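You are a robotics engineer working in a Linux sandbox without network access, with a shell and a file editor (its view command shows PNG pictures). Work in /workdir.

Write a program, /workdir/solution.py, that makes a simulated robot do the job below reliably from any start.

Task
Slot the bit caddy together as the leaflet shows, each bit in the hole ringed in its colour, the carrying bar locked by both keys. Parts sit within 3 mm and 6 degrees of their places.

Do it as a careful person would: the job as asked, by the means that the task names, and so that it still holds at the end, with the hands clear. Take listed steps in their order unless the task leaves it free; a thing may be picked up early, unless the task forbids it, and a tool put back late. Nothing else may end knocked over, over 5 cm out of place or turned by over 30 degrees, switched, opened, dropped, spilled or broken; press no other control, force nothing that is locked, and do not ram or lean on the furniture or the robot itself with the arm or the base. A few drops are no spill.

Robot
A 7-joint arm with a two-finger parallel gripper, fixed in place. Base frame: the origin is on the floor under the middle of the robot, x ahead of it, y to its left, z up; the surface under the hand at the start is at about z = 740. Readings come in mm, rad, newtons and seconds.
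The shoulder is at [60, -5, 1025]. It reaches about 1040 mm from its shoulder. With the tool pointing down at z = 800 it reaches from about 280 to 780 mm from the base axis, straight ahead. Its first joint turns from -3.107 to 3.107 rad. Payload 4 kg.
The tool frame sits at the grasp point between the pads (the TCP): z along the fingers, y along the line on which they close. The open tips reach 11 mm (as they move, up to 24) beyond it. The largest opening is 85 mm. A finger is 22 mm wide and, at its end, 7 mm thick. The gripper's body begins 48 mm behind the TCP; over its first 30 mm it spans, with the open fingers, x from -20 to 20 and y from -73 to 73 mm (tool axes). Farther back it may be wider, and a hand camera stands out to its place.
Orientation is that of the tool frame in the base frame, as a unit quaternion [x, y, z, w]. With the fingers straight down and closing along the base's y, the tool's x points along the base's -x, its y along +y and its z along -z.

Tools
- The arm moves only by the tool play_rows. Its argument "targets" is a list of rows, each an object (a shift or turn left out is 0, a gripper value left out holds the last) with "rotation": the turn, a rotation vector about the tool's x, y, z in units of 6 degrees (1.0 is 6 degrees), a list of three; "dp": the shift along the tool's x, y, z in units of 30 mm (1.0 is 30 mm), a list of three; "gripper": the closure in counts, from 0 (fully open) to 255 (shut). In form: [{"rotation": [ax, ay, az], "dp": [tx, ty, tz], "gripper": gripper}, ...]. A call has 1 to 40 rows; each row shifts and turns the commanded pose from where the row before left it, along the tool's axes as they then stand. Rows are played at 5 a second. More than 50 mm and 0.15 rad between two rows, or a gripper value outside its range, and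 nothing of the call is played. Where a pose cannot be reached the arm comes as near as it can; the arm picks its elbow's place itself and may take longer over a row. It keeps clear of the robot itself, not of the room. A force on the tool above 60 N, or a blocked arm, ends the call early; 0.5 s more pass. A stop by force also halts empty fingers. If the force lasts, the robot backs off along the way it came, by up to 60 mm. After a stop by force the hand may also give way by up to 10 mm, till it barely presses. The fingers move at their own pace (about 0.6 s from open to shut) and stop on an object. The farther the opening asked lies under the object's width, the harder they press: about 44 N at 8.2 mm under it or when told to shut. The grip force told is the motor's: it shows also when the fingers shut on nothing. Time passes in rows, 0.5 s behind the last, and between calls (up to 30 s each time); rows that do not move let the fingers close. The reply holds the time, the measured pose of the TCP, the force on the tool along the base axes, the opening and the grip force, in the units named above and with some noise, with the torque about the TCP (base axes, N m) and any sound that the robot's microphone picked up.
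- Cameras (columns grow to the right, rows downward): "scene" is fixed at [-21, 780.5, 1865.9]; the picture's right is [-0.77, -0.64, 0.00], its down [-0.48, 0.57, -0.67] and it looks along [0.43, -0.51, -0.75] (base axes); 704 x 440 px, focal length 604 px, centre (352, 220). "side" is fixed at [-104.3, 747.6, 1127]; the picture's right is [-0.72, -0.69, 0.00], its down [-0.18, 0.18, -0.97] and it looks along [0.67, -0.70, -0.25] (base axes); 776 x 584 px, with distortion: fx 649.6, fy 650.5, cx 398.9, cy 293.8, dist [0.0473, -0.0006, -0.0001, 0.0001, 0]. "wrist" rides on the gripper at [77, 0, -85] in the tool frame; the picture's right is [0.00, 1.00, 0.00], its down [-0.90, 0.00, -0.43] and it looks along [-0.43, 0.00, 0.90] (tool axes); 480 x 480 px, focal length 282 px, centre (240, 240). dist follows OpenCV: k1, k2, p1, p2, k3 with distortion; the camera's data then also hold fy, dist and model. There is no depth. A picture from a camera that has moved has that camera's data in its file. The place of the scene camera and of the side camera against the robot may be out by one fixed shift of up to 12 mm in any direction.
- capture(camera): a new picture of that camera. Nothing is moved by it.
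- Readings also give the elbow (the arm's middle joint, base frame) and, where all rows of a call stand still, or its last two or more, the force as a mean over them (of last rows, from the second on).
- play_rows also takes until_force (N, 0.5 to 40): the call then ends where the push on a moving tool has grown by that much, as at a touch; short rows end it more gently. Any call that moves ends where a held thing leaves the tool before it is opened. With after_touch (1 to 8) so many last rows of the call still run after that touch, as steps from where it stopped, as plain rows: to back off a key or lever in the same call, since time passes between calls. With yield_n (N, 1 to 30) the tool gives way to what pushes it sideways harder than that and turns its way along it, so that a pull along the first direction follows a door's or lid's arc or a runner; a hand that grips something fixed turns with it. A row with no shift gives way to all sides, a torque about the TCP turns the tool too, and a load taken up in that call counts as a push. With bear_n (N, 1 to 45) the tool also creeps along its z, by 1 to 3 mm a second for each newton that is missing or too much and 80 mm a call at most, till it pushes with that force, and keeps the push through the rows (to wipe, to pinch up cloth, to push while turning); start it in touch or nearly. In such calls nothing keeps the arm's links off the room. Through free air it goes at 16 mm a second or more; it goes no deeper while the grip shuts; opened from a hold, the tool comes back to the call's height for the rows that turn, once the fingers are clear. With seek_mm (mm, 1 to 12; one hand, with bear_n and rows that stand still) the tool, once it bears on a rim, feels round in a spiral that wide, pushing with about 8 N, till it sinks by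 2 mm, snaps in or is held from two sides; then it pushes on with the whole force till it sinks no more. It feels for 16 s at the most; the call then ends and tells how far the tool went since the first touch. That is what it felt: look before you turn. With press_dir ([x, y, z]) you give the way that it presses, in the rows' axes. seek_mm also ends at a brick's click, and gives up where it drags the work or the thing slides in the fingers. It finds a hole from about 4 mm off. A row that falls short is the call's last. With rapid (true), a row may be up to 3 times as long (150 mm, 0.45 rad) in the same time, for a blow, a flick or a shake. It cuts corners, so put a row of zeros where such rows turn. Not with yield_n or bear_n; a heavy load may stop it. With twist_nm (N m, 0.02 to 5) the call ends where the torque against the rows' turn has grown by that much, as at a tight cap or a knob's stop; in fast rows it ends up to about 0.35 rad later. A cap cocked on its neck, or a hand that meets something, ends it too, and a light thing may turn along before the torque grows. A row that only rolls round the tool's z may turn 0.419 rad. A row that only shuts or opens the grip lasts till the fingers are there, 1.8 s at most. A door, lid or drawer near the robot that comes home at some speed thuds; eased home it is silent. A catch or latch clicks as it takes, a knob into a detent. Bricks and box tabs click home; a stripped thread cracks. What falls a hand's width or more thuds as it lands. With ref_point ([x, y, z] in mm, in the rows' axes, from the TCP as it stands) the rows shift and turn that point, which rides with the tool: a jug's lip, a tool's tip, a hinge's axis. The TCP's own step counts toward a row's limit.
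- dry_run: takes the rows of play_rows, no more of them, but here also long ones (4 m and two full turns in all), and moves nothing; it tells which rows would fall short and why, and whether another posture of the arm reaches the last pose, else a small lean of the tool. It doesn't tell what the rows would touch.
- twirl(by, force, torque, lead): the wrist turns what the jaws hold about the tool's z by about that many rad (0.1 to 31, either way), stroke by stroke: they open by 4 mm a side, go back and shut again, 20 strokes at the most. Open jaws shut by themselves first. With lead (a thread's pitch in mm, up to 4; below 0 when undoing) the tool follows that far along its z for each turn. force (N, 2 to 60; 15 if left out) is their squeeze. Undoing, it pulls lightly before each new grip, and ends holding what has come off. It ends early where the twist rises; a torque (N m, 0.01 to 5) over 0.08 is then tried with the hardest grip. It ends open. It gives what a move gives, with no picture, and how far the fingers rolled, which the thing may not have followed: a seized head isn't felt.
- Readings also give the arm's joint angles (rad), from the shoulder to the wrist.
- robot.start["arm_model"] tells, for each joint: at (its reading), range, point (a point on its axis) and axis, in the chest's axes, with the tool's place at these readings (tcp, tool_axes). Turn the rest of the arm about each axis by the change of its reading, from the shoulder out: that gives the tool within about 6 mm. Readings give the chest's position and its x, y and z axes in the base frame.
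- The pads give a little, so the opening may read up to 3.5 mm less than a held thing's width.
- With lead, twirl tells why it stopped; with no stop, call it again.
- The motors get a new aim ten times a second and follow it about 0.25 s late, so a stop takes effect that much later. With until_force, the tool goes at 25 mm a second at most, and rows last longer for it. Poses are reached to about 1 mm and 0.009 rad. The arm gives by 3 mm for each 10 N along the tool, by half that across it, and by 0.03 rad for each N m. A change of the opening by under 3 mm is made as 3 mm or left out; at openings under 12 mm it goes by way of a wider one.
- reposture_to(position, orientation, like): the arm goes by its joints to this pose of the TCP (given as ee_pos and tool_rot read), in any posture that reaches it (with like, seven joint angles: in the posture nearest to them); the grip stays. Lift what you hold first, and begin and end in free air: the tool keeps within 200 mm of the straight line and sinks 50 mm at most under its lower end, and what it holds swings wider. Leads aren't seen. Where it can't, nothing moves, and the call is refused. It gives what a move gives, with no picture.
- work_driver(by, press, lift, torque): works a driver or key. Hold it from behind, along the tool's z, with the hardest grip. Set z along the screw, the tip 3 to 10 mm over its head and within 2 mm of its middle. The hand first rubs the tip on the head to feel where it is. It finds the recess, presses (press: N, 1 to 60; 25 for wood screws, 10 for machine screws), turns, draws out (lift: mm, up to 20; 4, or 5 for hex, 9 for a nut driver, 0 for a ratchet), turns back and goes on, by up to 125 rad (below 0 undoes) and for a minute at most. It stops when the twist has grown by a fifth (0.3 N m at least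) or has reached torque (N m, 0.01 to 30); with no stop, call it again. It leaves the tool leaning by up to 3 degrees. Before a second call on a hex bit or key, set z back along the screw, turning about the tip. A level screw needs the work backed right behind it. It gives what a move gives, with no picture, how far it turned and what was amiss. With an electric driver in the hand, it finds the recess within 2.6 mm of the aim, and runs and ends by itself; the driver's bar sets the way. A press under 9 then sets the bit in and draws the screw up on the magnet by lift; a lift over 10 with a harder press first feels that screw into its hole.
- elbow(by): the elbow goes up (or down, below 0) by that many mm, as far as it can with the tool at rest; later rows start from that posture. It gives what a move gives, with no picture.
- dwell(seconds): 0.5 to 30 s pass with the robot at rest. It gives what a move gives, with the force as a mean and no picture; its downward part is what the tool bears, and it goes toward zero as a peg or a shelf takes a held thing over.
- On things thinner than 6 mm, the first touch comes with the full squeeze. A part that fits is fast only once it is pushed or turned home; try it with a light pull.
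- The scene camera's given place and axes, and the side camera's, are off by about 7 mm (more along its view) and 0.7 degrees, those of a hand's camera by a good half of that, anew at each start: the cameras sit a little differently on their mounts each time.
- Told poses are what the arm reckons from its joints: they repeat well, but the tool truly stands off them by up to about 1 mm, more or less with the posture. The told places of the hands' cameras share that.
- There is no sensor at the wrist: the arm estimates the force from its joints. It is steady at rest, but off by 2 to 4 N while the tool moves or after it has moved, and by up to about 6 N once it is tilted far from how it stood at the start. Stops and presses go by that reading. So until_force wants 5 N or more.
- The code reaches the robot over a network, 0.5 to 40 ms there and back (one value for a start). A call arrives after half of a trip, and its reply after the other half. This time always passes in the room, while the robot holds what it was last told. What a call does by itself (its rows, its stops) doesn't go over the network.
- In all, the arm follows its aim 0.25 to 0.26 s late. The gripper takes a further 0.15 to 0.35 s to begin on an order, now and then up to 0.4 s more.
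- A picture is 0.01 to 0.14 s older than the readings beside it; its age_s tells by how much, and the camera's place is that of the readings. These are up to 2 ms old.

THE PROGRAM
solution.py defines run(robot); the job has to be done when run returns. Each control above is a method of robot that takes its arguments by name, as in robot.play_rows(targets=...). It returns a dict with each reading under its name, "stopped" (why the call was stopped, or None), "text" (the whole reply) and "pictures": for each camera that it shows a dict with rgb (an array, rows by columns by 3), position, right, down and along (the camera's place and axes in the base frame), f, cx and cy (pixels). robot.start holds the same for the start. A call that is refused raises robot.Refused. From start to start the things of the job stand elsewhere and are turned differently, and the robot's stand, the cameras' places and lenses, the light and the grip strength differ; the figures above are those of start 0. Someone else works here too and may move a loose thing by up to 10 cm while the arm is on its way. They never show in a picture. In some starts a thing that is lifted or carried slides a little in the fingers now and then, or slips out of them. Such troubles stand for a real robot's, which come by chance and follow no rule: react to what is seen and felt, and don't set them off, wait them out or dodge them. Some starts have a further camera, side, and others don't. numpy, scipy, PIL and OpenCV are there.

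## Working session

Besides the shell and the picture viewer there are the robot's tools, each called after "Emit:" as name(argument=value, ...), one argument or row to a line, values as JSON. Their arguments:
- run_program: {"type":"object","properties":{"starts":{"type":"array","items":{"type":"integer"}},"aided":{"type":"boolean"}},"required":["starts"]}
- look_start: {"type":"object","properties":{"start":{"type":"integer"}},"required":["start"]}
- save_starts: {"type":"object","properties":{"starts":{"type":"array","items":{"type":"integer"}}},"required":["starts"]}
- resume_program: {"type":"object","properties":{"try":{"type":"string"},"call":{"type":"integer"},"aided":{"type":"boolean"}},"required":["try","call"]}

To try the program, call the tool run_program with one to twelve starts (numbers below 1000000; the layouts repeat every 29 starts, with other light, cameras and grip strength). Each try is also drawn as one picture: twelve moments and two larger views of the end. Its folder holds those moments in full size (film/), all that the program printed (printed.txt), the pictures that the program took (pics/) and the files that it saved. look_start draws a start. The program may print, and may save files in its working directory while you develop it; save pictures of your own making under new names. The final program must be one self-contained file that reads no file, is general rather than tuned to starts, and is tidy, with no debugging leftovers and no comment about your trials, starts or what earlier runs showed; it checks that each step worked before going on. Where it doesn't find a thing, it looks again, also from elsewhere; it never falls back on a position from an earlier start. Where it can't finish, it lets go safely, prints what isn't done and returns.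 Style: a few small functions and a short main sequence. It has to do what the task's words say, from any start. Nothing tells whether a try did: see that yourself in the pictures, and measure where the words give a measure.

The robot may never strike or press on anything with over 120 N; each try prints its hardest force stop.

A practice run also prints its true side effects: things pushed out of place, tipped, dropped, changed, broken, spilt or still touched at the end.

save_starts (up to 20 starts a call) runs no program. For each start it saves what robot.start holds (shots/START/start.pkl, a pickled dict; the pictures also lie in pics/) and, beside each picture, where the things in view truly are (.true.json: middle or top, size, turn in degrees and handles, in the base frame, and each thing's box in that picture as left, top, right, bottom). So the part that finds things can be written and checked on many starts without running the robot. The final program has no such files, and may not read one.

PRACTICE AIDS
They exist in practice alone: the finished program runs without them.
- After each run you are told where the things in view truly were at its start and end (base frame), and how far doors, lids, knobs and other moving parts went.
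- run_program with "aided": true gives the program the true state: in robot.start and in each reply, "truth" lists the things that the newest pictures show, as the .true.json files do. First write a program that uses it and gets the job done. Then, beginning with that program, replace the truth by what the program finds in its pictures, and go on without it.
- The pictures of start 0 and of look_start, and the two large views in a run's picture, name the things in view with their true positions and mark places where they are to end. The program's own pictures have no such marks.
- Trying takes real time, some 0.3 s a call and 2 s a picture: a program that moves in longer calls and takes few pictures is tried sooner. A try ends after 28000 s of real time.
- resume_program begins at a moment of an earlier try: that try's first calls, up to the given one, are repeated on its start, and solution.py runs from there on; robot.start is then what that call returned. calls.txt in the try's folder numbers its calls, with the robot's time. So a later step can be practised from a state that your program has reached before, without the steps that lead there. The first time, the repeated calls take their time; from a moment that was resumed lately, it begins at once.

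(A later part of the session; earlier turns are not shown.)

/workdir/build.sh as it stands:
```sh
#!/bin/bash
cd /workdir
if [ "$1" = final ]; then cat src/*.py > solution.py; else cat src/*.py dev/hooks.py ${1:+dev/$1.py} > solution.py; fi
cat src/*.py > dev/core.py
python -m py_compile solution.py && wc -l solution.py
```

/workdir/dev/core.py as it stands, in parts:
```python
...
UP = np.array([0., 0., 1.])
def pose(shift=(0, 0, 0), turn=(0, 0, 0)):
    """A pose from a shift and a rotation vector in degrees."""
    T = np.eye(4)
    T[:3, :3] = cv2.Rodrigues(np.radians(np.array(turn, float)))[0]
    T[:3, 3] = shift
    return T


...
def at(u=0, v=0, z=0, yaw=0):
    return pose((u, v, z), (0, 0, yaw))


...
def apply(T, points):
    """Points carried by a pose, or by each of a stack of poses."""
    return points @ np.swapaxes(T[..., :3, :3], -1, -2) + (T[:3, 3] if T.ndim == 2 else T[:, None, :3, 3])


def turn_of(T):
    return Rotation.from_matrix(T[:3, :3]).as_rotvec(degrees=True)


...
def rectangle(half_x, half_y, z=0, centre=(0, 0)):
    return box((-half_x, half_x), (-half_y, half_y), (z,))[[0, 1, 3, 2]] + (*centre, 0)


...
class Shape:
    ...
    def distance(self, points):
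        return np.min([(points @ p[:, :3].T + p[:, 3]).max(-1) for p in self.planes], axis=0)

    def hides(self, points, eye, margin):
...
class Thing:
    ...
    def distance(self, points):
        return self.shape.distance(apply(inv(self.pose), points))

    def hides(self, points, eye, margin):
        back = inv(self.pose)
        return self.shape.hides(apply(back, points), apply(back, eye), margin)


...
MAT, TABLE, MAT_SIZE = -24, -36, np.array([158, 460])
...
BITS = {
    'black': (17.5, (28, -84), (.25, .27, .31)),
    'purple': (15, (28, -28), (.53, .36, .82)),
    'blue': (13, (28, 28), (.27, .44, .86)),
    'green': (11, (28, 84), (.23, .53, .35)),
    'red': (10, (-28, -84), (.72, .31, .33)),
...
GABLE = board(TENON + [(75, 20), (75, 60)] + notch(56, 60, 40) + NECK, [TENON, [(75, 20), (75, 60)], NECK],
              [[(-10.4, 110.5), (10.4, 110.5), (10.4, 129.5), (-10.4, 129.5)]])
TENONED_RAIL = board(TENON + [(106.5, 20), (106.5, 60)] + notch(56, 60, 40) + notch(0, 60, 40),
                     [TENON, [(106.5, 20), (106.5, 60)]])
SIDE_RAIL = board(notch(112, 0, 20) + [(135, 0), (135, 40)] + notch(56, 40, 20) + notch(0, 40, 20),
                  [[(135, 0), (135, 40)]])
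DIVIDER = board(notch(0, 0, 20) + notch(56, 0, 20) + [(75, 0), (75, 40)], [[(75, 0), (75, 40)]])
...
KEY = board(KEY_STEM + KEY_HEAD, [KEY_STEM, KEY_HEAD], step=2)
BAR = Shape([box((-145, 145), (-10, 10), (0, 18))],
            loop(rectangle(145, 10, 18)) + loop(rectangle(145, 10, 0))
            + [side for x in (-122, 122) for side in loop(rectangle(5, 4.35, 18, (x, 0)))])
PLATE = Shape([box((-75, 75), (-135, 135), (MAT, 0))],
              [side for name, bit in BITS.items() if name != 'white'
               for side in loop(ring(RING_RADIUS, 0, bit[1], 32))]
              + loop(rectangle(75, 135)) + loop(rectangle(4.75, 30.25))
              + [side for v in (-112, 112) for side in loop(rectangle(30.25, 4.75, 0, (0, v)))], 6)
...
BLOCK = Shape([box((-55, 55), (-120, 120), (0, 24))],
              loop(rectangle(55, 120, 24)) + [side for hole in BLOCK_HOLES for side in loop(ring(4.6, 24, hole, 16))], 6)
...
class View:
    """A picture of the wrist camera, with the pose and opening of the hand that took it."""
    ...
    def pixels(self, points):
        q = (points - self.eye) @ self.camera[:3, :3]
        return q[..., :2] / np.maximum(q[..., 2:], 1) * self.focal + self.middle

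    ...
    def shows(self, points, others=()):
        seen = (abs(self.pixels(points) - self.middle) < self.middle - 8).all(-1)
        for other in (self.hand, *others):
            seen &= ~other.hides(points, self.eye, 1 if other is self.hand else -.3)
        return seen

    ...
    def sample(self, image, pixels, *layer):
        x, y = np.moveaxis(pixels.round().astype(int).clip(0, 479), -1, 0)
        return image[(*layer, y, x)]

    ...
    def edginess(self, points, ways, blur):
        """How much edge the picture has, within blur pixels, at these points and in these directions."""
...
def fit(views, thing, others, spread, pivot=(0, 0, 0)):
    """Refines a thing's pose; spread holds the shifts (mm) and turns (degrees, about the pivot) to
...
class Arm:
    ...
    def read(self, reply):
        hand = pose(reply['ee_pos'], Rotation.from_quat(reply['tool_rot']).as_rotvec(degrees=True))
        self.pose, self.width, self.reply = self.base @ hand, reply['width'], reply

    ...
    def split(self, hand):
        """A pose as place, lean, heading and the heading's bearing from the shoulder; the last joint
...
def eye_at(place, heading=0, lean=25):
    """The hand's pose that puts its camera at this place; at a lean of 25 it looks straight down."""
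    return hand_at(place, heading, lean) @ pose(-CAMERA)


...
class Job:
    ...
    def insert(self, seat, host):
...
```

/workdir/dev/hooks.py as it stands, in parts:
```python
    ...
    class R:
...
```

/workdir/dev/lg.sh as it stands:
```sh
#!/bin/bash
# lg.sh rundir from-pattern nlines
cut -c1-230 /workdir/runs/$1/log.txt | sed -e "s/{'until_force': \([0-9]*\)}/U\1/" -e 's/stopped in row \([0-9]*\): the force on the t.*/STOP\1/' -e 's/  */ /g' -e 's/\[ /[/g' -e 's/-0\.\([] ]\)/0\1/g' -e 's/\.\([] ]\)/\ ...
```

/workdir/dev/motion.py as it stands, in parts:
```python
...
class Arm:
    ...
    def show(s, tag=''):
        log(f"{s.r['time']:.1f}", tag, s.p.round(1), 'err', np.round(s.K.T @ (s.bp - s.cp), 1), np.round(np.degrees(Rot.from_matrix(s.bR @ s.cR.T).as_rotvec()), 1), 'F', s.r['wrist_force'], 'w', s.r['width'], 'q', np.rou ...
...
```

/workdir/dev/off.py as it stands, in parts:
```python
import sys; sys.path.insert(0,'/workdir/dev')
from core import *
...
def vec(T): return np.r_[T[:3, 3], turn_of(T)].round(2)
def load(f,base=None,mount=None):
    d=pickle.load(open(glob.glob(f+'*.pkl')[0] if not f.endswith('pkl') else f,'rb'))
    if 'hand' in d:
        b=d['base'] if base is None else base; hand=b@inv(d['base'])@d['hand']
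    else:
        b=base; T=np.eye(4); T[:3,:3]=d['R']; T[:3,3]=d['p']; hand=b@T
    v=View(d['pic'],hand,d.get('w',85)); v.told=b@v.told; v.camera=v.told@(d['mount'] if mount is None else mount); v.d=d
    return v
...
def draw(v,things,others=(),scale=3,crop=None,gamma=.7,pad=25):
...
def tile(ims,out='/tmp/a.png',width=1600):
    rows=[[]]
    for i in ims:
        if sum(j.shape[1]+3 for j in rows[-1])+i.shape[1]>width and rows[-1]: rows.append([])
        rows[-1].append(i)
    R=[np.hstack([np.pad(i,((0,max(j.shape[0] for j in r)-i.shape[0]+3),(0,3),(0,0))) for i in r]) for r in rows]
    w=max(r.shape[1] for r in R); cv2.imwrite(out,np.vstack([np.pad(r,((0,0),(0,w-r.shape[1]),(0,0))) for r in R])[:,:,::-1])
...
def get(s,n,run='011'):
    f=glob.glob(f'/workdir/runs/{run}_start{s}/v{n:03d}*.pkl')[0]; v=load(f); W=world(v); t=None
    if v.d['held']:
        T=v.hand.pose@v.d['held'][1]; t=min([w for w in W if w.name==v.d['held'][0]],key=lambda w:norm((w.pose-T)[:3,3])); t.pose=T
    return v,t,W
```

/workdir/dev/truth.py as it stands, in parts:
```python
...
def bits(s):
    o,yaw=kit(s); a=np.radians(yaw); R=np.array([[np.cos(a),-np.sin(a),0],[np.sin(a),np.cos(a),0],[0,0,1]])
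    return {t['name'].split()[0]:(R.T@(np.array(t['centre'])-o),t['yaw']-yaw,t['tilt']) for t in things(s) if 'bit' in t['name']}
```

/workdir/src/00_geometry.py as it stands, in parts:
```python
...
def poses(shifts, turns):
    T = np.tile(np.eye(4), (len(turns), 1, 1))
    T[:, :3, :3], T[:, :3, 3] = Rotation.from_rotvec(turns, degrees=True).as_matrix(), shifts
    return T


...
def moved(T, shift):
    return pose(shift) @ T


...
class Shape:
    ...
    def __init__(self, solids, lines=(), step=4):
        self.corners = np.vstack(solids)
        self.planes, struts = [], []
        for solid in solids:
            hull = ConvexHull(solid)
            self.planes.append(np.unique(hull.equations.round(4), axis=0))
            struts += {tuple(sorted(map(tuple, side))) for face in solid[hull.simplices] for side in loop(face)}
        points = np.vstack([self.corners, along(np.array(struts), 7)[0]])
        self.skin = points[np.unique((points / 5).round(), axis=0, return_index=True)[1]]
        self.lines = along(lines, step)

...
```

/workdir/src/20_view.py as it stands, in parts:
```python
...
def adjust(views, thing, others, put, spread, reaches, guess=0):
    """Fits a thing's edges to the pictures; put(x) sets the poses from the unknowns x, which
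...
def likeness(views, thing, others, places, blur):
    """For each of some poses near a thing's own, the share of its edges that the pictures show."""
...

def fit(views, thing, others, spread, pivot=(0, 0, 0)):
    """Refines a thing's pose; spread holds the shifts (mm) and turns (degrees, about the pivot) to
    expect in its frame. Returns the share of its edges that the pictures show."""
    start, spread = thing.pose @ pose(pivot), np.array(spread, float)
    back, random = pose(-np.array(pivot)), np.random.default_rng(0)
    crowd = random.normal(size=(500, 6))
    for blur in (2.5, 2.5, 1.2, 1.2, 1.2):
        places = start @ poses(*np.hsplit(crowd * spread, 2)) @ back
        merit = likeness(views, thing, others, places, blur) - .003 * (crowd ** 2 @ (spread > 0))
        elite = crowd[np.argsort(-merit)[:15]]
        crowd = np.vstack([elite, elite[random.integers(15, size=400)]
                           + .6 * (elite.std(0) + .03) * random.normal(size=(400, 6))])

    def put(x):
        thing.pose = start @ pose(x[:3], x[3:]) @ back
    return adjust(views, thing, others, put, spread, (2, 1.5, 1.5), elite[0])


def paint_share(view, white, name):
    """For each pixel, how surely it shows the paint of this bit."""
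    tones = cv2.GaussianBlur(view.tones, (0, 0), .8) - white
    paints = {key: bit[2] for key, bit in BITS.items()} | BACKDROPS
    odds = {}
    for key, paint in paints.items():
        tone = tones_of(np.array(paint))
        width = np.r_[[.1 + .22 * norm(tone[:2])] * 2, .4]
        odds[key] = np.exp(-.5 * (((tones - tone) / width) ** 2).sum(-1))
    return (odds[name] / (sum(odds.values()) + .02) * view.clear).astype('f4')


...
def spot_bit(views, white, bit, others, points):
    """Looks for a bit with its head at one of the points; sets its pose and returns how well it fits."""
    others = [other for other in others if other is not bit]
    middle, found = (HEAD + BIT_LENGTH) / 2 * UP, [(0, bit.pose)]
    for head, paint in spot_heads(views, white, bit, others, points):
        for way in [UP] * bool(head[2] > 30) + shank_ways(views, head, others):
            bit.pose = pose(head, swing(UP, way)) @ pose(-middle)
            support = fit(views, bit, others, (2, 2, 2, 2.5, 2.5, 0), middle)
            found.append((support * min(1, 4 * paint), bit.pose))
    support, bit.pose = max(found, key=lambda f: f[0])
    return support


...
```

```bash
cd /workdir && cat > /tmp/t.py <<'E'
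import sys; sys.path.insert(0,'/workdir/dev')
from off import *
CELL=2
AREA=np.moveaxis(np.mgrid[-186:262:CELL, -560:482:CELL],0,-1)
def spot_upright(views, shape, foot, n=12):
    @lru_cache(None)
    def level(z, k):
        points = np.dstack([AREA, np.full(AREA.shape[:2], z)]); way = at(yaw=k * 22.5)[:3, 0]
        return (sum(view.edginess(points, way, 1.2) for view in views) / (sum(view.sample(view.clear, view.pixels(points)) for view in views) + 1.5)).astype('f4')
    points, ways = shape.lines
    top = (abs(ways[:, 2]) < .01) & ~shape.hides(points+.5*UP, 1e5 * UP, -.3) & (points[:,2]>0)
    points, ways = points[top], ways[top]
    yaws=np.arange(0, 180, 2); scores=[]
    for yaw in yaws:
        p = apply(at(0,0,foot,yaw), points); k=np.rint((np.degrees(np.arctan2(ways[:,1],ways[:,0]))+yaw)/22.5).astype(int)%8
        scores.append(sum(np.roll(level(q[2],kk), -np.rint(q[:2]/CELL).astype(int),(0,1)) for q,kk in zip(p,k))/len(p))
    scores=np.array(scores); best=scores.max(0); out=[]
    for _ in range(n):
        i=np.unravel_index(best.argmax(),best.shape); out.append((best[i],at(*AREA[i],foot,yaws[scores[:,i[0],i[1]].argmax()])))
        best[norm(AREA-AREA[i],axis=-1)<7]=0
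    return out,len(points)
for s in map(int,sys.argv[1:]):
    views=[get(s,n)[0] for n in range(6,14)]
    others=[Thing('plate',PLATE)]
    for name,sh,foot in (('block',BLOCK,MAT),('side',SIDE_RAIL,MAT),('ten',TENONED_RAIL,MAT),('bar',BAR,-14),('gable',GABLE,MAT),('div',DIVIDER,MAT),('key',KEY,MAT)):
        t0=time.time(); C,n=spot_upright(views,sh,foot,8); t1=time.time(); line=''
        for sc,T in C:
            th=Thing(name,sh,T); sup=fit(views,th,others,(1.5,1.5,.3,0,0,.7))
            line+=f' {sc:.2f}/{sup:.2f}@{th.pose[0,3]:.0f},{th.pose[1,3]:.0f},{turn_of(th.pose)[2]:.0f}'
        print(s,name,n,f'{t1-t0:.1f}s {time.time()-t1:.1f}s',line)
E
OMP_NUM_THREADS=1 python /tmp/t.py 168 61
```

```text
168 block 244 5.2s 1.7s  0.48/0.91@30,-309,0 0.32/0.71@30,-247,0 0.30/0.70@30,-371,0 0.25/0.90@30,-309,0 0.25/0.60@30,-185,0 0.23/0.90@30,-309,0 0.23/0.72@30,-248,0 0.22/0.65@30,-433,0
168 side 206 3.7s 1.9s  0.53/0.86@130,310,90 0.50/0.89@70,310,90 0.45/0.73@130,320,90 0.44/0.85@130,310,90 0.43/0.74@70,301,90 0.43/0.58@131,254,91 0.43/0.89@70,310,90 0.41/0.70@130,298,90
168 ten 268 5.8s 1.9s  0.42/0.92@133,0,90 0.37/0.93@133,0,90 0.36/0.92@133,0,90 0.34/0.74@133,11,90 0.34/0.61@124,0,90 0.33/0.73@133,-14,90 0.32/0.58@133,138,90 0.32/0.62@132,112,91
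168 bar 170 2.3s 1.6s  0.34/0.62@128,302,91 0.34/0.50@165,-35,92 0.34/0.62@128,312,89 0.34/0.50@165,-43,92 0.33/0.52@165,-27,92 0.33/0.64@127,320,89 0.33/0.48@165,-55,92 0.32/0.60@128,294,91
168 gable 192 11.4s 1.9s  0.29/0.68@133,0,90 0.29/0.56@124,4,90 0.28/0.62@133,10,90 0.28/0.56@124,15,90 0.28/0.54@132,136,91 0.28/0.54@125,265,95 0.28/0.54@132,145,91 0.27/0.57@126,243,96
168 div 124 3.3s 1.6s  0.52/0.78@130,250,90 0.51/0.77@130,256,90 0.50/0.74@130,285,90 0.49/0.72@130,269,90 0.49/0.74@130,311,90 0.49/0.75@130,278,90 0.48/0.74@130,335,90 0.48/0.77@70,369,90
168 key 60 4.7s 1.1s  0.38/0.63@181,-165,88 0.37/0.80@-105,-319,1 0.37/0.59@70,188,90 0.35/0.60@131,188,88 0.35/0.54@203,-90,86 0.35/0.56@69,348,90 0.34/0.61@131,237,94 0.33/0.62@129,293,88
61 block 244 5.0s 1.6s  0.50/0.92@29,-309,-0 0.33/0.69@29,-371,0 0.32/0.70@30,-248,-0 0.25/0.50@99,-309,0 0.25/0.63@29,-433,0 0.24/0.90@29,-310,-0 0.23/0.56@30,-186,-0 0.23/0.56@30,-302,-0
61 side 206 3.8s 1.9s  0.51/0.74@71,309,90 0.46/0.75@131,309,90 0.44/0.63@71,299,90 0.44/0.75@71,309,90 0.40/0.61@71,253,90 0.40/0.60@71,289,90 0.40/0.61@71,321,90 0.39/0.69@131,299,90
61 ten 268 5.9s 2.1s  0.43/0.84@133,-0,90 0.38/0.71@133,-10,90 0.37/0.81@133,0,90 0.35/0.67@133,-14,90 0.35/0.68@133,10,90 0.34/0.58@123,265,90 0.34/0.57@67,321,90 0.34/0.61@123,256,90
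61 bar 170 2.3s 1.6s  0.36/0.56@163,-44,90 0.36/0.54@163,22,90 0.36/0.55@163,10,90 0.36/0.59@127,310,90 0.36/0.53@165,-38,91 0.36/0.51@165,-55,92 0.36/0.64@127,300,90 0.36/0.55@165,-31,91
61 gable 192 11.6s 2.1s  0.30/0.62@133,-0,90 0.29/0.55@123,268,90 0.29/0.50@124,1,90 0.29/0.60@133,11,90 0.28/0.52@66,254,94 0.28/0.45@158,-144,89 0.28/0.54@126,259,94 0.28/0.55@75,344,86
61 div 124 3.6s 1.4s  0.50/0.85@-54,314,-0 0.48/0.67@72,365,90 0.48/0.59@72,333,90 0.47/0.67@71,249,90 0.47/0.61@72,345,90 0.47/0.61@72,356,90 0.47/0.87@-54,208,0 0.46/0.59@71,282,90
61 key 60 4.8s 1.1s  0.41/0.60@182,-165,86 0.41/0.80@-106,-319,1 0.39/0.52@202,-90,88 0.37/0.65@185,46,130 0.37/0.60@181,39,144 0.36/0.56@131,270,90 0.36/0.61@70,187,90 0.36/0.59@129,293,86
```

```bash
cd /workdir && cat > /tmp/t.py <<'E'
import sys; sys.path.insert(0,'/workdir/dev')
from off import *
CELL=2
AREA=np.moveaxis(np.mgrid[-170:171:CELL, -480:481:CELL],0,-1)
def spot_upright(views, shape, foot, brim, others, n=12):
    plane = np.dstack([AREA, np.full(AREA.shape[:2], foot + brim)])
    free = np.min([other.distance(plane * (1, 1, 0) + apply(other.pose,other.shape.corners.mean(0))[2] * UP) for other in others], axis=0) > 5
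    weight = free / (sum(view.sample(view.clear, view.pixels(plane)) for view in views) + 1.5)
    maps = [(weight * sum(view.edginess(plane, at(yaw=k * 22.5)[:3, 0], 1.2) for view in views)).astype('f4') for k in range(8)]
    points, ways = (a[abs(shape.lines[0][:, 2] - brim) < .1] for a in shape.lines)
    yaws=np.arange(0, 180, 2); scores=[]
    for yaw in yaws:
        p = apply(at(0,0,foot,yaw), points); k=np.rint((np.degrees(np.arctan2(ways[:,1],ways[:,0]))+yaw)/22.5).astype(int)%8
        scores.append(sum(np.roll(maps[kk], -np.rint(q[:2]/CELL).astype(int),(0,1)) for q,kk in zip(p,k))/len(p))
    scores=np.array(scores); best=scores.max(0); out=[]
    for _ in range(n):
        i=np.unravel_index(best.argmax(),best.shape); out.append((best[i],at(*AREA[i],foot,yaws[scores[:,i[0],i[1]].argmax()])))
        best[norm(AREA-AREA[i],axis=-1)<12]=0
    return out,len(points)
for s in map(int,sys.argv[1:]):
    views=[get(s,n)[0] for n in range(6,14)]
    others=[Thing('plate',PLATE)]
    for name,sh,foot,brim in (('block',BLOCK,MAT,24),*[('side',SIDE_RAIL,MAT,40)]*2,('ten',TENONED_RAIL,MAT,60),*[('div',DIVIDER,MAT,40)]*3,*[('gable',GABLE,MAT,60)]*2,('bar',BAR,-14,18),*[('key',KEY,MAT,43.5)]*2):
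        t0=time.time(); C,n=spot_upright(views,sh,foot,brim,others,8); t1=time.time(); line=''; R=[]
        for sc,T in C:
            th=Thing(name,sh,T); sup=fit(views,th,others,(1.5,1.5,.3,0,0,.7)); R.append((sup,sc,th))
        R.sort(key=lambda r:-r[0]); seen=[]
        for sup,sc,th in R:
            if any(norm(th.pose[:3,3]-o)<3 for o in seen): continue
            seen.append(th.pose[:3,3])
            if len(seen)<5: line+=f' {sc:.2f}/{sup:.2f}@{th.pose[0,3]:.0f},{th.pose[1,3]:.0f},{turn_of(th.pose)[2]:.0f}'
        others.append(R[0][2])
        print(s,name,n,f'{t1-t0:.1f}s {time.time()-t1:.1f}s',line)
E
OMP_NUM_THREADS=1 python /tmp/t.py 168 > /tmp/o1 & OMP_NUM_THREADS=1 python /tmp/t.py 61 > /tmp/o2; wait; cat /tmp/o1 /tmp/o2
```

```text
168 block 244 2.3s 1.6s  0.48/0.91@30,-309,0 0.32/0.71@30,-247,0 0.30/0.70@30,-371,0 0.24/0.66@30,-433,180
168 side 176 0.9s 2.2s  0.51/0.89@70,310,90 0.54/0.86@130,310,90 0.44/0.75@70,301,90 0.41/0.75@70,320,90
168 side 176 0.9s 2.1s  0.54/0.86@130,310,90 0.39/0.76@130,366,90 0.46/0.74@130,301,90 0.45/0.73@130,320,90
168 ten 140 0.7s 2.1s  0.44/0.92@133,0,90 0.36/0.78@133,-10,90 0.37/0.73@133,9,90 0.39/0.73@133,-56,90
168 div 106 0.7s 1.6s  0.49/0.92@-55,262,-0 0.44/0.91@-55,209,-0 0.48/0.85@-55,315,0 0.44/0.77@-65,262,-0
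168 div 106 0.7s 1.7s  0.44/0.91@-55,209,-0 0.48/0.85@-55,315,0 0.40/0.78@-65,209,-0 0.40/0.77@-45,209,-0
168 div 106 0.6s 1.7s  0.48/0.85@-55,315,0 0.43/0.71@-31,315,-0 0.45/0.71@-46,315,0 0.43/0.69@-67,315,0
168 gable 56 0.6s 2.3s  0.30/0.92@-55,370,0 0.25/0.60@58,423,178 0.25/0.54@163,-57,91 0.24/0.52@152,-35,92
168 gable 56 0.6s 2.6s  0.25/0.62@58,424,179 0.25/0.54@163,-57,91 0.24/0.52@152,-35,92 0.23/0.51@163,-80,90
168 bar 170 0.9s 2.0s  0.29/0.66@149,-45,90 0.28/0.62@149,-58,90 0.28/0.59@69,312,90 0.29/0.59@149,-31,90
168 key 28 0.5s 1.3s  0.35/0.71@-77,337,2 0.35/0.68@-28,244,0 0.35/0.67@-55,344,2 0.38/0.66@-61,246,0
168 key 28 0.5s 1.5s  0.35/0.68@-28,244,0 0.38/0.66@-61,246,0 0.36/0.64@-48,246,178 0.37/0.63@-73,246,178
61 block 244 2.2s 1.5s  0.50/0.92@29,-309,-0 0.32/0.70@30,-248,-0 0.33/0.69@29,-371,0 0.25/0.63@29,-433,0
61 side 176 0.9s 2.2s  0.47/0.75@131,309,90 0.52/0.74@71,309,90 0.40/0.70@131,299,90 0.39/0.68@131,319,90
61 side 176 0.9s 2.1s  0.52/0.74@71,309,90 0.43/0.64@71,299,90 0.43/0.64@71,319,90 0.37/0.61@71,273,90
61 ten 140 0.8s 2.1s  0.48/0.83@133,-0,90 0.40/0.71@133,-10,90 0.39/0.69@133,10,90 0.41/0.65@133,-56,90
61 div 106 0.6s 1.6s  0.49/0.87@-54,208,0 0.47/0.85@-53,261,-0 0.51/0.85@-54,314,-0 0.45/0.74@-65,208,-0
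61 div 106 0.7s 1.7s  0.47/0.85@-53,261,-0 0.51/0.85@-54,314,-0 0.43/0.77@-64,261,-0 0.44/0.69@-30,314,-0
61 div 106 0.7s 1.7s  0.51/0.85@-54,314,-0 0.44/0.69@-30,314,-0 0.47/0.68@-44,314,-0 0.45/0.66@-65,314,-0
61 gable 56 0.6s 2.4s  0.35/0.81@-54,369,-0 0.28/0.53@159,-57,87 0.28/0.50@156,-34,89 0.28/0.48@160,-24,93
61 gable 56 0.6s 2.7s  0.28/0.53@159,-57,87 0.25/0.52@164,-81,90 0.28/0.50@156,-34,89 0.28/0.48@160,-24,93
61 bar 170 0.9s 1.9s  0.26/0.97@-133,1,90 0.23/0.93@-133,9,90 0.24/0.89@-133,-11,90 0.23/0.86@-133,-29,90
61 key 28 0.5s 1.5s  0.45/0.80@-106,-319,3 0.38/0.65@-72,244,178 0.39/0.62@-38,244,-0 0.39/0.61@169,40,90
61 key 28 0.5s 1.5s  0.36/0.68@12,424,177 0.38/0.65@-72,244,178 0.39/0.62@-38,244,-0 0.39/0.61@169,40,90
```

```bash
cd /workdir && cat > /tmp/t.py <<'E'
import sys; sys.path.insert(0,'/workdir/dev')
from off import *
v0=get(168,6)[0]; rel=inv(v0.hand.pose)@v0.camera
def fake(hand,w=85):
    v=View(v0.d['pic'],hand,w); v.camera=hand@rel; return v
A=np.moveaxis(np.mgrid[-185:270:5,-620:500:5],0,-1); P=np.dstack([A,0*A[...,0]-10]).reshape(-1,3)
ims=[]
for name,L in {
 'zig':[eye_at((u,v,300)) for u,v in zip([-110,70]*5,range(-540,500,125))],
 'grid':[eye_at((u,v,300)) for u in (-110,70) for v in range(-500,500,190)],
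 'grid lean15':[eye_at((u,v,300),0,15) for u,v in zip([-70,110]*5,range(-540,500,125))],
 }.items():
    n=sum(fake(h).shows(P).astype(int) for h in L).reshape(A.shape[:2])
    im=cv2.applyColorMap((n.clip(0,6)*42).astype(np.uint8),cv2.COLORMAP_JET)[:,:,::-1].copy()
    im=cv2.resize(im,None,fx=2,fy=2,interpolation=0)
    cv2.rectangle(im,(int((620-460)/2.5),int((185-158)/2.5)),(int((620+460)/2.5),int((185+158)/2.5)),(255,255,255))
    ims.append(im); m=(abs(A)<=(158,460)).all(-1); print(name,len(L),np.bincount(n[m]))
ims.append(cv2.resize((np.dstack([fake(v0.hand.pose).clear]*3)*255).astype(np.uint8)[::-1,::-1],(182,182)))
tile(ims)
E
rm -f /tmp/a.png; OMP_NUM_THREADS=1 python /tmp/t.py
```

```text
zig 9 [   0  192 1126 5531 4806]
grid 12 [   0    0  445 1726 5708 1424 2352]
grid lean15 9 [   0  685 2125 5095 3426  324]
```

View /tmp/a.png

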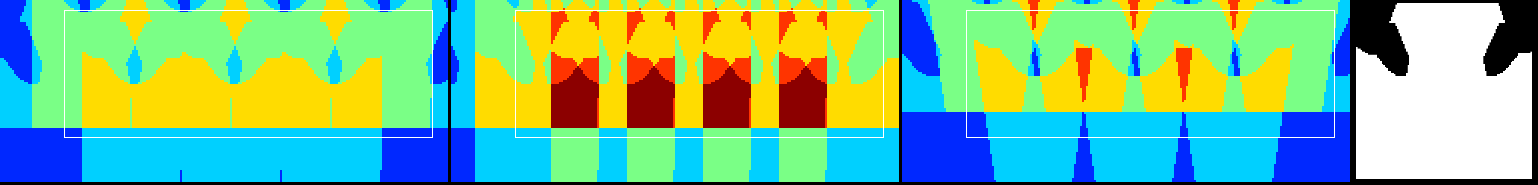

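```bash
cd /workdir && cat > /tmp/t.py <<'E'
import sys; sys.path.insert(0,'/workdir/dev')
from off import *
ims=[]
for s,n in ((94,66),(61,74),(168,0),(168,1),(168,2),(168,3)):
    if s==168:
        tag=['gable','tenoned','side','divider'][n]; F=[f for f in sorted(glob.glob(f'runs/011_start168/v*_{tag}.pkl')) if pickle.load(open(f,'rb'))['held']]; n=int(F[1].split('/')[-1][1:4])
    v,t,W=get(s,n); ims.append(draw(v,[t],W,scale=1.3,crop=(0,0,480,480)))
tile(ims,width=1900)
E
rm -f /tmp/a.png; OMP_NUM_THREADS=1 python /tmp/t.py
```

```text
(no output)
```

View /tmp/a.png

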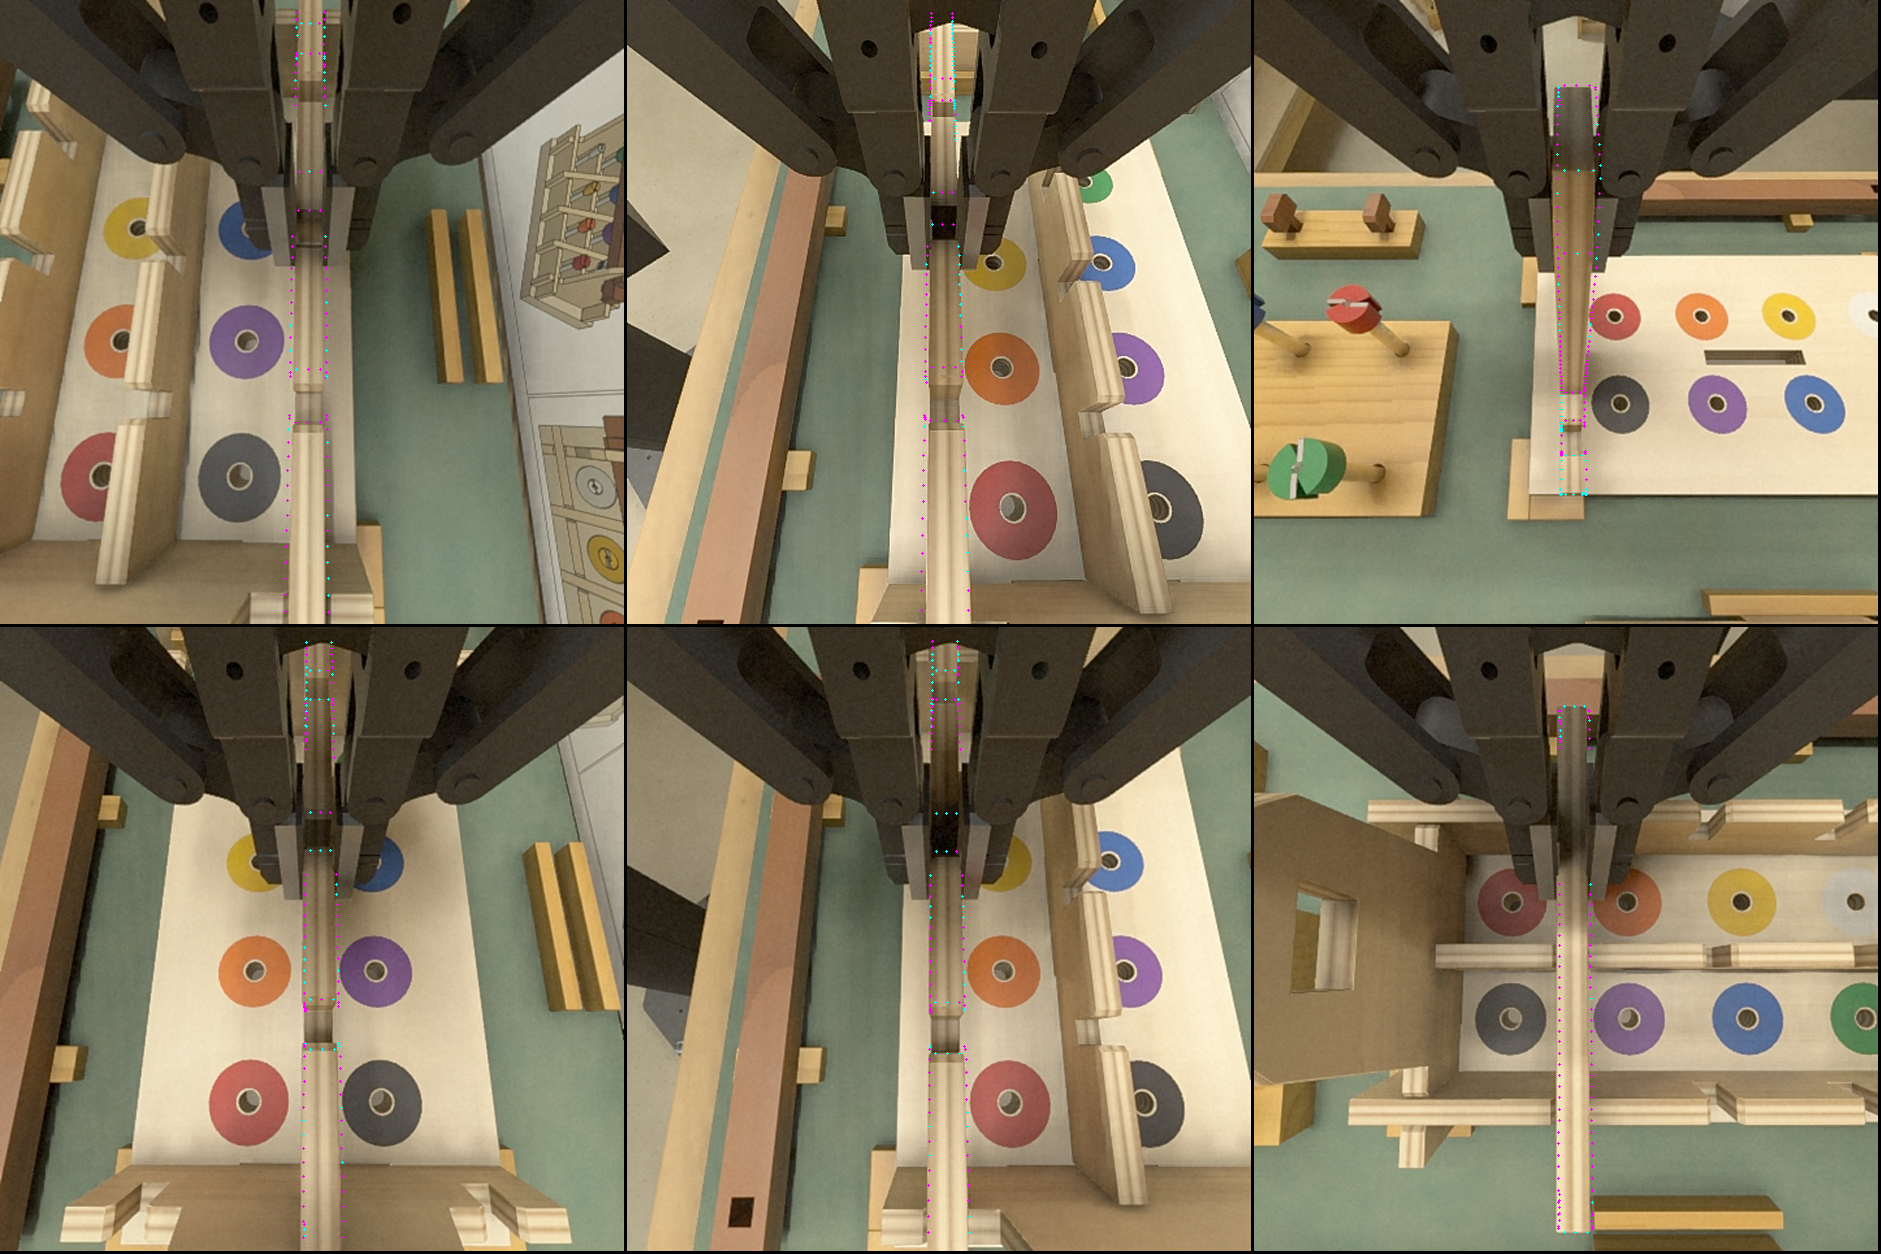

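```bash
cd /workdir && python - <<'E'
import re
p='src/20_view.py'; s=open(p).read()
a=s.index('def fit(views'); b=s.index('def paint_share')
s=s[:a]+'''def fit(views, thing, others, spread, frame=None):
    """Refines a thing's pose; spread holds the shifts (mm) and turns (degrees) to expect in the frame,
    which is its own middle if left out. Returns the share of its edges that the pictures show."""
    frame = thing.pose @ pose(thing.shape.middle) if frame is None else frame
    back, spread, random = inv(frame) @ thing.pose, np.array(spread, float), np.random.default_rng(0)
    crowd = random.normal(size=(500, 6))
    for blur in (2.5, 2.5, 1.2, 1.2, 1.2):
        places = frame @ poses(*np.hsplit(crowd * spread, 2)) @ back
        merit = likeness(views, thing, others, places, blur) - .003 * (crowd ** 2 @ (spread > 0))
        elite = crowd[np.argsort(-merit)[:15]]
        crowd = np.vstack([elite, elite[random.integers(15, size=400)]
                           + .6 * (elite.std(0) + .03) * random.normal(size=(400, 6))])

    def put(x):
        thing.pose = frame @ pose(x[:3], x[3:]) @ back
    return adjust(views, thing, others, put, spread, (2, 1.5, 1.5), elite[0])


'''+s[b:]
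s=s.replace("support = fit(views, bit, others, (2, 2, 2, 2.5, 2.5, 0), middle)","support = fit(views, bit, others, (2, 2, 2, 2.5, 2.5, 0))")
open(p,'w').write(s)
p='src/00_geometry.py'; s=open(p).read()
s=s.replace("        self.corners = np.vstack(solids)\n","        self.corners = np.vstack(solids)\n        self.middle = self.corners.mean(0)\n")
open(p,'w').write(s)
E
./build.sh t2; cat > dev/test_held.py <<'E'
import sys; sys.path.insert(0,'/workdir/dev')
from off import *
def centre(t): return (t.shape.corners.min(0)+t.shape.corners.max(0))/2
def in_hand(v,t,W):
    hand=v.hand.pose; start=t.pose; res=[]
    bit=t.name in BITS
    spread=(.5,.4,1.2,1,2 if start[2,2]>.99 and hand[2,2]<-.9 else 5,.3) if bit else (.5,.4,1.2,.1,.3,.2)
    for slide in range(0,21,4):
        t.pose=moved(start,-slide*UP)
        s=fit([v],t,W,spread,hand@pose(12*UP)); res.append((s-.04*(slide>0),s,t.pose))
    _,s,t.pose=max(res,key=lambda r:r[0]); return s,[round(r[1],2) for r in res]
for s in sys.argv[2:]:
    line=s+':'
    for f in sorted(glob.glob(f'runs/011_start{s}/v*.pkl')):
        d=pickle.load(open(f,'rb'))
        if not d['held'] or not d['truth']: continue
        n=d['held'][0]
        if n in('bar','key') or (n in BITS)!=(sys.argv[1]=='bits'): continue
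        v,t,W=get(int(s),int(f.split('/')[-1][1:4])); c0=apply(t.pose,centre(t)); T0=t.pose
        L=[(apply(d['base'],np.array(x['centre'],float)),x) for x in d['truth'] if (n if n in BITS else n.split()[-1]) in x['name']]
        if not L: continue
        p,x=min(L,key=lambda x:norm(x[0]-c0)); R=d['hand'][:3,:3]
        if norm(p-c0)>40: continue
        sup,al=in_hand(v,t,W); c=apply(t.pose,centre(t)); tilt=np.degrees(np.arccos(t.pose[2,2]))
        line+=f" {f.split('/')[-1][1:8]} {sup:.2f} z{((p-c0)@R)[2]:.0f}/{((c-c0)@R)[2]:.1f}"+(f" t{x['tilt']-tilt:.0f}" if abs(x['tilt']-tilt)>1.5 else '')+(f" x{((p-c)@R)[0]:.0f}" if abs(((p-c)@R)[0])>1.8 else '')+' |'
    print(line)
E
export OMP_NUM_THREADS=1; python dev/test_held.py boards 61 94 > /tmp/o1 & python dev/test_held.py boards 104 168 > /tmp/o2; wait; cat /tmp/o1 /tmp/o2
```

```text
1063 solution.py
61: 051_gab 0.89 z0/0.2 | 052_gab 0.88 z0/-0.0 | 067_ten 0.91 z1/-0.5 | 068_ten 0.92 z1/0.1 | 073_sid 0.90 z1/0.3 | 074_sid 0.89 z6/6.9 | 079_sid 0.92 z1/0.9 | 080_sid 0.90 z0/0.2 | 085_div 0.96 z1/1.1 | 086_div 0.95 z1/0.8 | 091_div 0.89 z0/-0.0 | 092_div 0.94 z-0/0.1 | 097_div 0.94 z1/0.7 | 098_div 0.95 z1/0.9 |
94: 041_gab 0.82 z-1/-0.1 | 042_gab 0.84 z-1/0.4 | 047_gab 0.82 z-1/0.1 | 048_gab 0.84 z-2/3.7 | 053_ten 0.88 z-0/0.3 | 054_ten 0.84 z0/0.9 | 059_sid 0.82 z0/-0.2 | 060_sid 0.85 z0/2.0 | 065_sid 0.94 z17/15.3 | 066_sid 0.85 z16/17.9 | 067_sid 0.97 z16/18.0 | 071_div 0.86 z-1/0.6 | 072_div 0.93 z-1/-0.1 | 077_div 0.95 z0/0.8 | 078_div 0.97 z-0/0.4 | 083_div 0.93 z-0/0.6 | 084_div 0.90 z-1/0.4 |
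104: 062_gab 0.83 z-1/-0.1 | 063_gab 0.85 z-1/0.4 | 078_ten 0.85 z-1/-0.3 | 079_ten 0.81 z-1/0.1 | 084_sid 0.94 z-1/-0.6 | 085_sid 0.88 z2/2.1 | 090_sid 0.86 z-1/0.5 | 091_sid 0.82 z3/2.9 | 096_div 0.95 z-2/-0.6 | 097_div 0.91 z-1/-0.5 | 102_div 0.90 z0/0.8 | 103_div 0.89 z-0/1.0 | 108_div 0.99 z-1/-0.1 | 109_div 0.90 z1/0.3 t3 |
168: 041_gab 0.92 z0/0.6 | 042_gab 0.89 z-0/0.6 | 047_gab 0.90 z1/1.1 | 048_gab 0.93 z0/2.3 | 053_ten 0.93 z-1/1.5 | 054_ten 0.87 z-2/2.1 | 059_sid 0.89 z-1/-0.1 | 060_sid 0.88 z-1/0.9 | 065_sid 0.87 z-1/-0.6 | 066_sid 0.84 z-0/1.5 | 071_div 0.95 z-1/-0.2 | 072_div 0.92 z-0/-0.1 | 077_div 0.97 z-1/-0.3 | 078_div 0.93 z-1/-0.3 | 083_div 0.99 z-1/-0.5 | 084_div 0.92 z-1/-0.4 |
```

```bash
cd /workdir && for s in 168 170 218 137 61; do echo "== $s"; dev/lg.sh 011_start$s . 100000 | awk '/=====/{n=substr($2,1,3); k=0} / U7 /{k++} /left/{l=$2} /done/{gsub(/[][]/,""); printf "%s p%d L%s s%s z%s r%s,%s | ", n,k,l,$2,$5,$6,$7}'; echo; done
```

```text
== 168
pur p1 L-0.5 s0.94 z-0.09 r0.11,-0.04 | gre p1 L0.9 s0.88 z0.36 r0.17,0.07 | blu p0 L0 s0.92 z0.79 r0.44,-0.25 | blu p1 L0.5 s0.9 z-0.28 r0.02,-0.07 | gab p1 L0.5 s0.92 z-0.14 r-0.01,-0.04 | gab p1 L1.0 s0.9 z-0.2 r0.01,-0.12 | ten p1 L-0.5 s0.91 z-0.41 r-0.14,0.05 | sid p7 L-0.1 s0.96 z0.43 r-0.17,0.19 | sid p2 L0.2 s0.94 z-1.04 r-0.11,0.07 | div p1 L-0.5 s0.97 z-0.42 r-0.08,0.04 | div p1 L-0.6 s0.98 z-0.55 r-0.04,-0.02 | div p1 L-0.7 s1.0 z-0.11 r-0.04,0.05 | bla p1 L-0.7 s0.89 z-0.42 r0.07,0.02 | pur p1 L-0.3 s0.9 z0.02 r0.04,0.02 | blu p1 L-0.9 s0.86 z-0.11 r-0.5,0.06 | gre p1 L-0.6 s0.94 z-0.2 r0.17,-0.03 | red p1 L-0.7 s1.0 z0.19 r0.07,-0.03 | ora p1 L-0.1 s0.95 z0.12 r0,-0.02 | yel p1 L-0.4 s0.91 z-0.02 r0.02,0.02 | whi p1 L-1.0 s0.92 z0.48 r0.06,0.06 | bar p2 L0.0 s1.0 z-0.32 r0,-0.01 | key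 p1 L-1.1 s0.97 z-0.15 r0.06,0.01 | key p1 L-1.0 s0.89 z-0.62 r-0.03,0.02 | 
== 170
pur p10 L0.8 s0.87 z0.05 r0.04,-0.02 | bla p1 L-1.0 s0.97 z0.48 r0.1,-0.01 | blu p0 L0 s0.48 z-0.05 r-0.04,0.02 | gre p1 L-1.2 s0.9 z0.24 r-0.13,0.06 | gab p1 L0.1 s0.87 z-0.34 r0.03,-0.12 | gab p3 L0.5 s0.86 z-0.25 r0.11,0.04 | ten p8 L-0.3 s0.89 z0.14 r-0.01,-0.08 | sid p12 L-0.7 s0.93 z-0.22 r-0.08,-0.01 | sid p2 L9.8 s0.81 z1.45 r-0.06,-0.22 | div p1 L-1.1 s1.0 z-0.49 r-0.02,0.01 | div p1 L-0.7 s0.98 z-0.6 r-0.02,0.01 | div p1 L-0.2 s0.95 z-0.14 r0.03,0.03 | bla p1 L-0.1 s0.9 z-0.51 r0.05,-0.03 | pur p1 L0.3 s0.91 z-0.25 r0.17,-0.01 | gre p5 L-0.5 s0.92 z0.12 r-0.15,-0.04 | red p1 L-0.5 s0.75 z-0.15 r-0.05,0.02 | ora p1 L0.3 s0.9 z0.11 r0.05,0.09 | yel p1 L-1.1 s0.94 z0.19 r-0.01,0.04 | whi p1 L-0.2 s0.95 z0.72 r0,0.03 | bar p2 L0.4 s0.99 z-1.41 r0,-0.28 | key p2 L-1.4 s0.94 z-1.13 r-0.08,0.01 | key p12 L-0.4 s0.91 z-0.4 r0.01,-0.07 | 
== 218
pur p1 L0.2 s0.97 z0.99 r0.07,0.07 | blu p0 L0 s0.68 z-0.38 r-0.82,-0.02 | gre p1 L1.6 s0.93 z1.08 r-0.03,-0.02 | gab p1 L1.2 s0.9 z-0.02 r0.16,-0.05 | 
== 137
pur p1 L-1.7 s0.86 z-0.48 r0,0.01 | gre p3 L1.1 s0.98 z0.91 r0.01,0.11 | blu p0 L0 s0.86 z1.28 r0.05,0.08 | blu p1 L0.1 s0.86 z-0.41 r-0.13,0.03 | gab p1 L1.3 s0.79 z0.23 r-0.1,-0.22 | gab p1 L-0.1 s0.86 z-0.39 r-0.04,0.05 | ten p1 L0.7 s0.91 z-0.19 r0.42,-0.15 | sid p1 L1.1 s0.95 z-0.3 r-0.04,-0.03 | sid p1 L0.2 s0.93 z-0.39 r0.51,0.21 | div p1 L-0.2 s0.95 z-0.09 r0,0.03 | div p1 L-0.8 s0.99 z-0.16 r0.27,-0.04 | div p1 L-0.9 s0.98 z-0.23 r0.21,0.02 | 
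== 61
pur p1 L-0.6 s0.93 z-0.73 r-0.09,-0.03 | gre p0 L0 s0.35 z1.11 r-0.06,-0.03 | bla p0 L0 s0.87 z-1.26 r-0.08,-0.02 | bla p1 L0.4 s0.91 z0.47 r-0.08,0.06 | gab p1 L0.5 s0.89 z0 r0.01,0.32 | ten p4 L0.4 s0.87 z0.31 r-0.08,-0.16 | sid p1 L15.3 s0.92 z-0.59 r-0.28,0 | sid p1 L0.1 s0.92 z-0.23 r0.08,0.05 | div p1 L0.4 s0.98 z-0.61 r-0.28,0.07 | div p1 L-0.0 s0.98 z-0.22 r-0.2,0.05 | div p1 L1.0 s1.0 z-0.05 r-0.46,0.05 | bla p4 L0.3 s0.91 z-0.23 r-0.05,0.01 | pur p1 L0.1 s0.96 z-0.49 r-0.02,-0.07 | red p1 L0.6 s1.0 z0.07 r-0.02,0 | ora p1 L0.1 s0.96 z0.13 r0.01,0 | yel p1 L-0.2 s0.98 z0.05 r-0.06,0.02 | whi p1 L0.6 s0.98 z0.3 r-0.04,0 | bar p2 L-0.5 s0.77 z0.14 r0,0.11 | key p1 L-3.6 s0.55 z0.48 r0.02,-0.1 | 
```

```bash
cd /workdir && cat dev/truth.py; python - <<'E'
import sys; sys.path.insert(0,'/workdir/dev')
from truth import *
import numpy as np
for s in range(29):
    B=bits(s)
    print(s, B if s==0 else '', end=' ') if s==0 else None
E
for s in 168 170 61 71 104 198; do dev/lg.sh 011_start$s "===== bar" 300 | grep -E "done|host|in hand" | head -4 | tr '\n' '|' | cut -c1-260; echo; done
cat > /tmp/t.py <<'E'
import sys; sys.path.insert(0,'/workdir/dev')
from off import *
for s in (168,170,61,94):
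    R=[]
    for f in sorted(glob.glob(f'runs/011_start{s}/v*.pkl'))[5:]:
        v=load(f); R.append(np.r_[(inv(v.hand.pose)@v.told)[:3,3],turn_of(inv(v.hand.pose)@v.told)])
    R=np.array(R); print(s,np.median(R,0).round(2),R.std(0).round(2), v.d['pic']['position'], v.d['pic'].get('age_s'))
    d=pickle.load(open(f'shots/{s%29}/start.pkl','rb')); 
    H=pose(d['ee_pos'], Rotation.from_quat(d['tool_rot']).as_rotvec(degrees=True)); v=View(d['pictures']['wrist'],H,85); print('   start',s%29,vec(inv(H)@v.told))
E
python /tmp/t.py
```

```text
import json,glob,numpy as np,pickle
def things(s):
    T={}
    for f in glob.glob(f'/workdir/shots/{s%29}/pics/*.true.json'):
        for t in json.load(open(f))['things']: T[(t['name'],tuple(t['centre']))]=t
    return list(T.values())
def kit(s):
    t=[t for t in things(s) if t['name']=='tenoned rail'][0]
    yaw=t['yaw']+90; a=np.radians(yaw)
    return np.array([t['centre'][0]-133*np.cos(a),t['centre'][1]-133*np.sin(a),776]),yaw
def bits(s):
    o,yaw=kit(s); a=np.radians(yaw); R=np.array([[np.cos(a),-np.sin(a),0],[np.sin(a),np.cos(a),0],[0,0,1]])
    return {t['name'].split()[0]:(R.T@(np.array(t['centre'])-o),t['yaw']-yaw,t['tilt']) for t in things(s) if 'bit' in t['name']}
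0 {'white': (array([  65., -279.,   19.]), -90.0, 0), 'yellow': (array([  -5., -341.,   19.]), -90.0, 0), 'orange': (array([  65., -403.,   19.]), -90.0, 0), 'red': (array([  -5., -217.,   19.]), -90.0, 0), 'green': (array([   2., -443.,  -16.]), -100.0, 85), 'blue': (array([ 120., -195.,  -15.]), 137.0, 83), 'purple': (array([  -5., -279.,   19.]), -90.0, 0), 'black': (array([  65., -341.,   19.]), -90.0, 0)}  in hand 0.75 [0.05 0 0.19 0 0.15 0 ]| host 0.1 [0 -0.11 0 0 0 0 ]| in hand 0.64 [-0.58 0 -0.33 0 0.22 0 ]| done 1.0 [0.96 0.27 -0.32 0 -0.01 -0.07]|

 in hand 0.75 [-0.3 0 -0.09 0 -0.03 0 ]| host 0.1 [0 -0.01 0 0 0 0 ]| in hand 0.44 [0.52 0 0.13 0 -0.65 0 ]| done 0.99 [-1.45 0.82 -1.41 0 -0.28 -0.07]|

 in hand 0.47 [0.27 0 0.1 0 -0.01 0 ]| host 0.5 [0.21 -0.25 0 0 0 -0.03]| in hand 0.44 [0.06 0 -0.09 0 0 0 ]| done 0.77 [0.02 -0.05 0.14 0 0.11 0.51]|

 in hand 0.39 [0.16 0 -0.16 0 -0.83 0 ]| host 0.1 [0 -0.08 0 0 0 0 ]| in hand 0.69 [-0.54 0 -0.24 0 0.33 0 ]| done 0.96 [1.09 -0.26 -0.39 0.02 0.05 0.11]|

 in hand 0.84 [-0.33 0 0.09 0 0.26 0 ]| host 0.45 [-0.16 0.04 0 0 0 0.01]| in hand 0.29 [-0.26 0 0 0 0.15 0 ]| done 0.36 [0.68 -3.08 1.17 0.07 0.2 0.14]|

 in hand 0.43 [0.31 0 0.33 0 0.2 0 ]| host 0.15 [0 0.02 0 0 0 0 ]| in hand 0.8 [0.25 0 0.35 0 -0.07 0 ]| done 0.98 [-0.25 -0.5 -0.89 0 -0.19 -0.07]|

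168 [ 76.74   0.43 -85.26 -19.99 -19.93  88.3 ] [0.42 0.34 0.25 0.08 0.06 0.05] [ 549.3 -323.7 1031.7] 0.04
   start 23 [ 76.56   0.58 -86.01 -19.95 -19.88  88.39]
170 [ 77.33  -0.72 -85.55 -19.96 -19.98  88.31] [0.71 0.49 0.32 0.06 0.06 0.05] [ 602.4 -319.8 1032.3] 0.091
   start 25 [ 76.57   0.51 -85.45 -19.99 -20.1   88.46]
61 [ 77.35  -0.23 -85.34 -20.   -19.94  88.33] [0.45 0.5  0.28 0.06 0.06 0.05] [ 582.8  198.5 1021.4] 0.03
   start 3 [ 77.8   -0.4  -85.6  -20.03 -20.05  88.39]
94 [ 77.41   0.64 -85.63 -20.02 -20.    88.44] [0.57 0.5  0.26 0.06 0.06 0.05] [ 157.9 -547.8 1032.8] 0.016
   start 7 [ 75.8   -0.3  -85.8  -20.07 -19.88  88.32]
```

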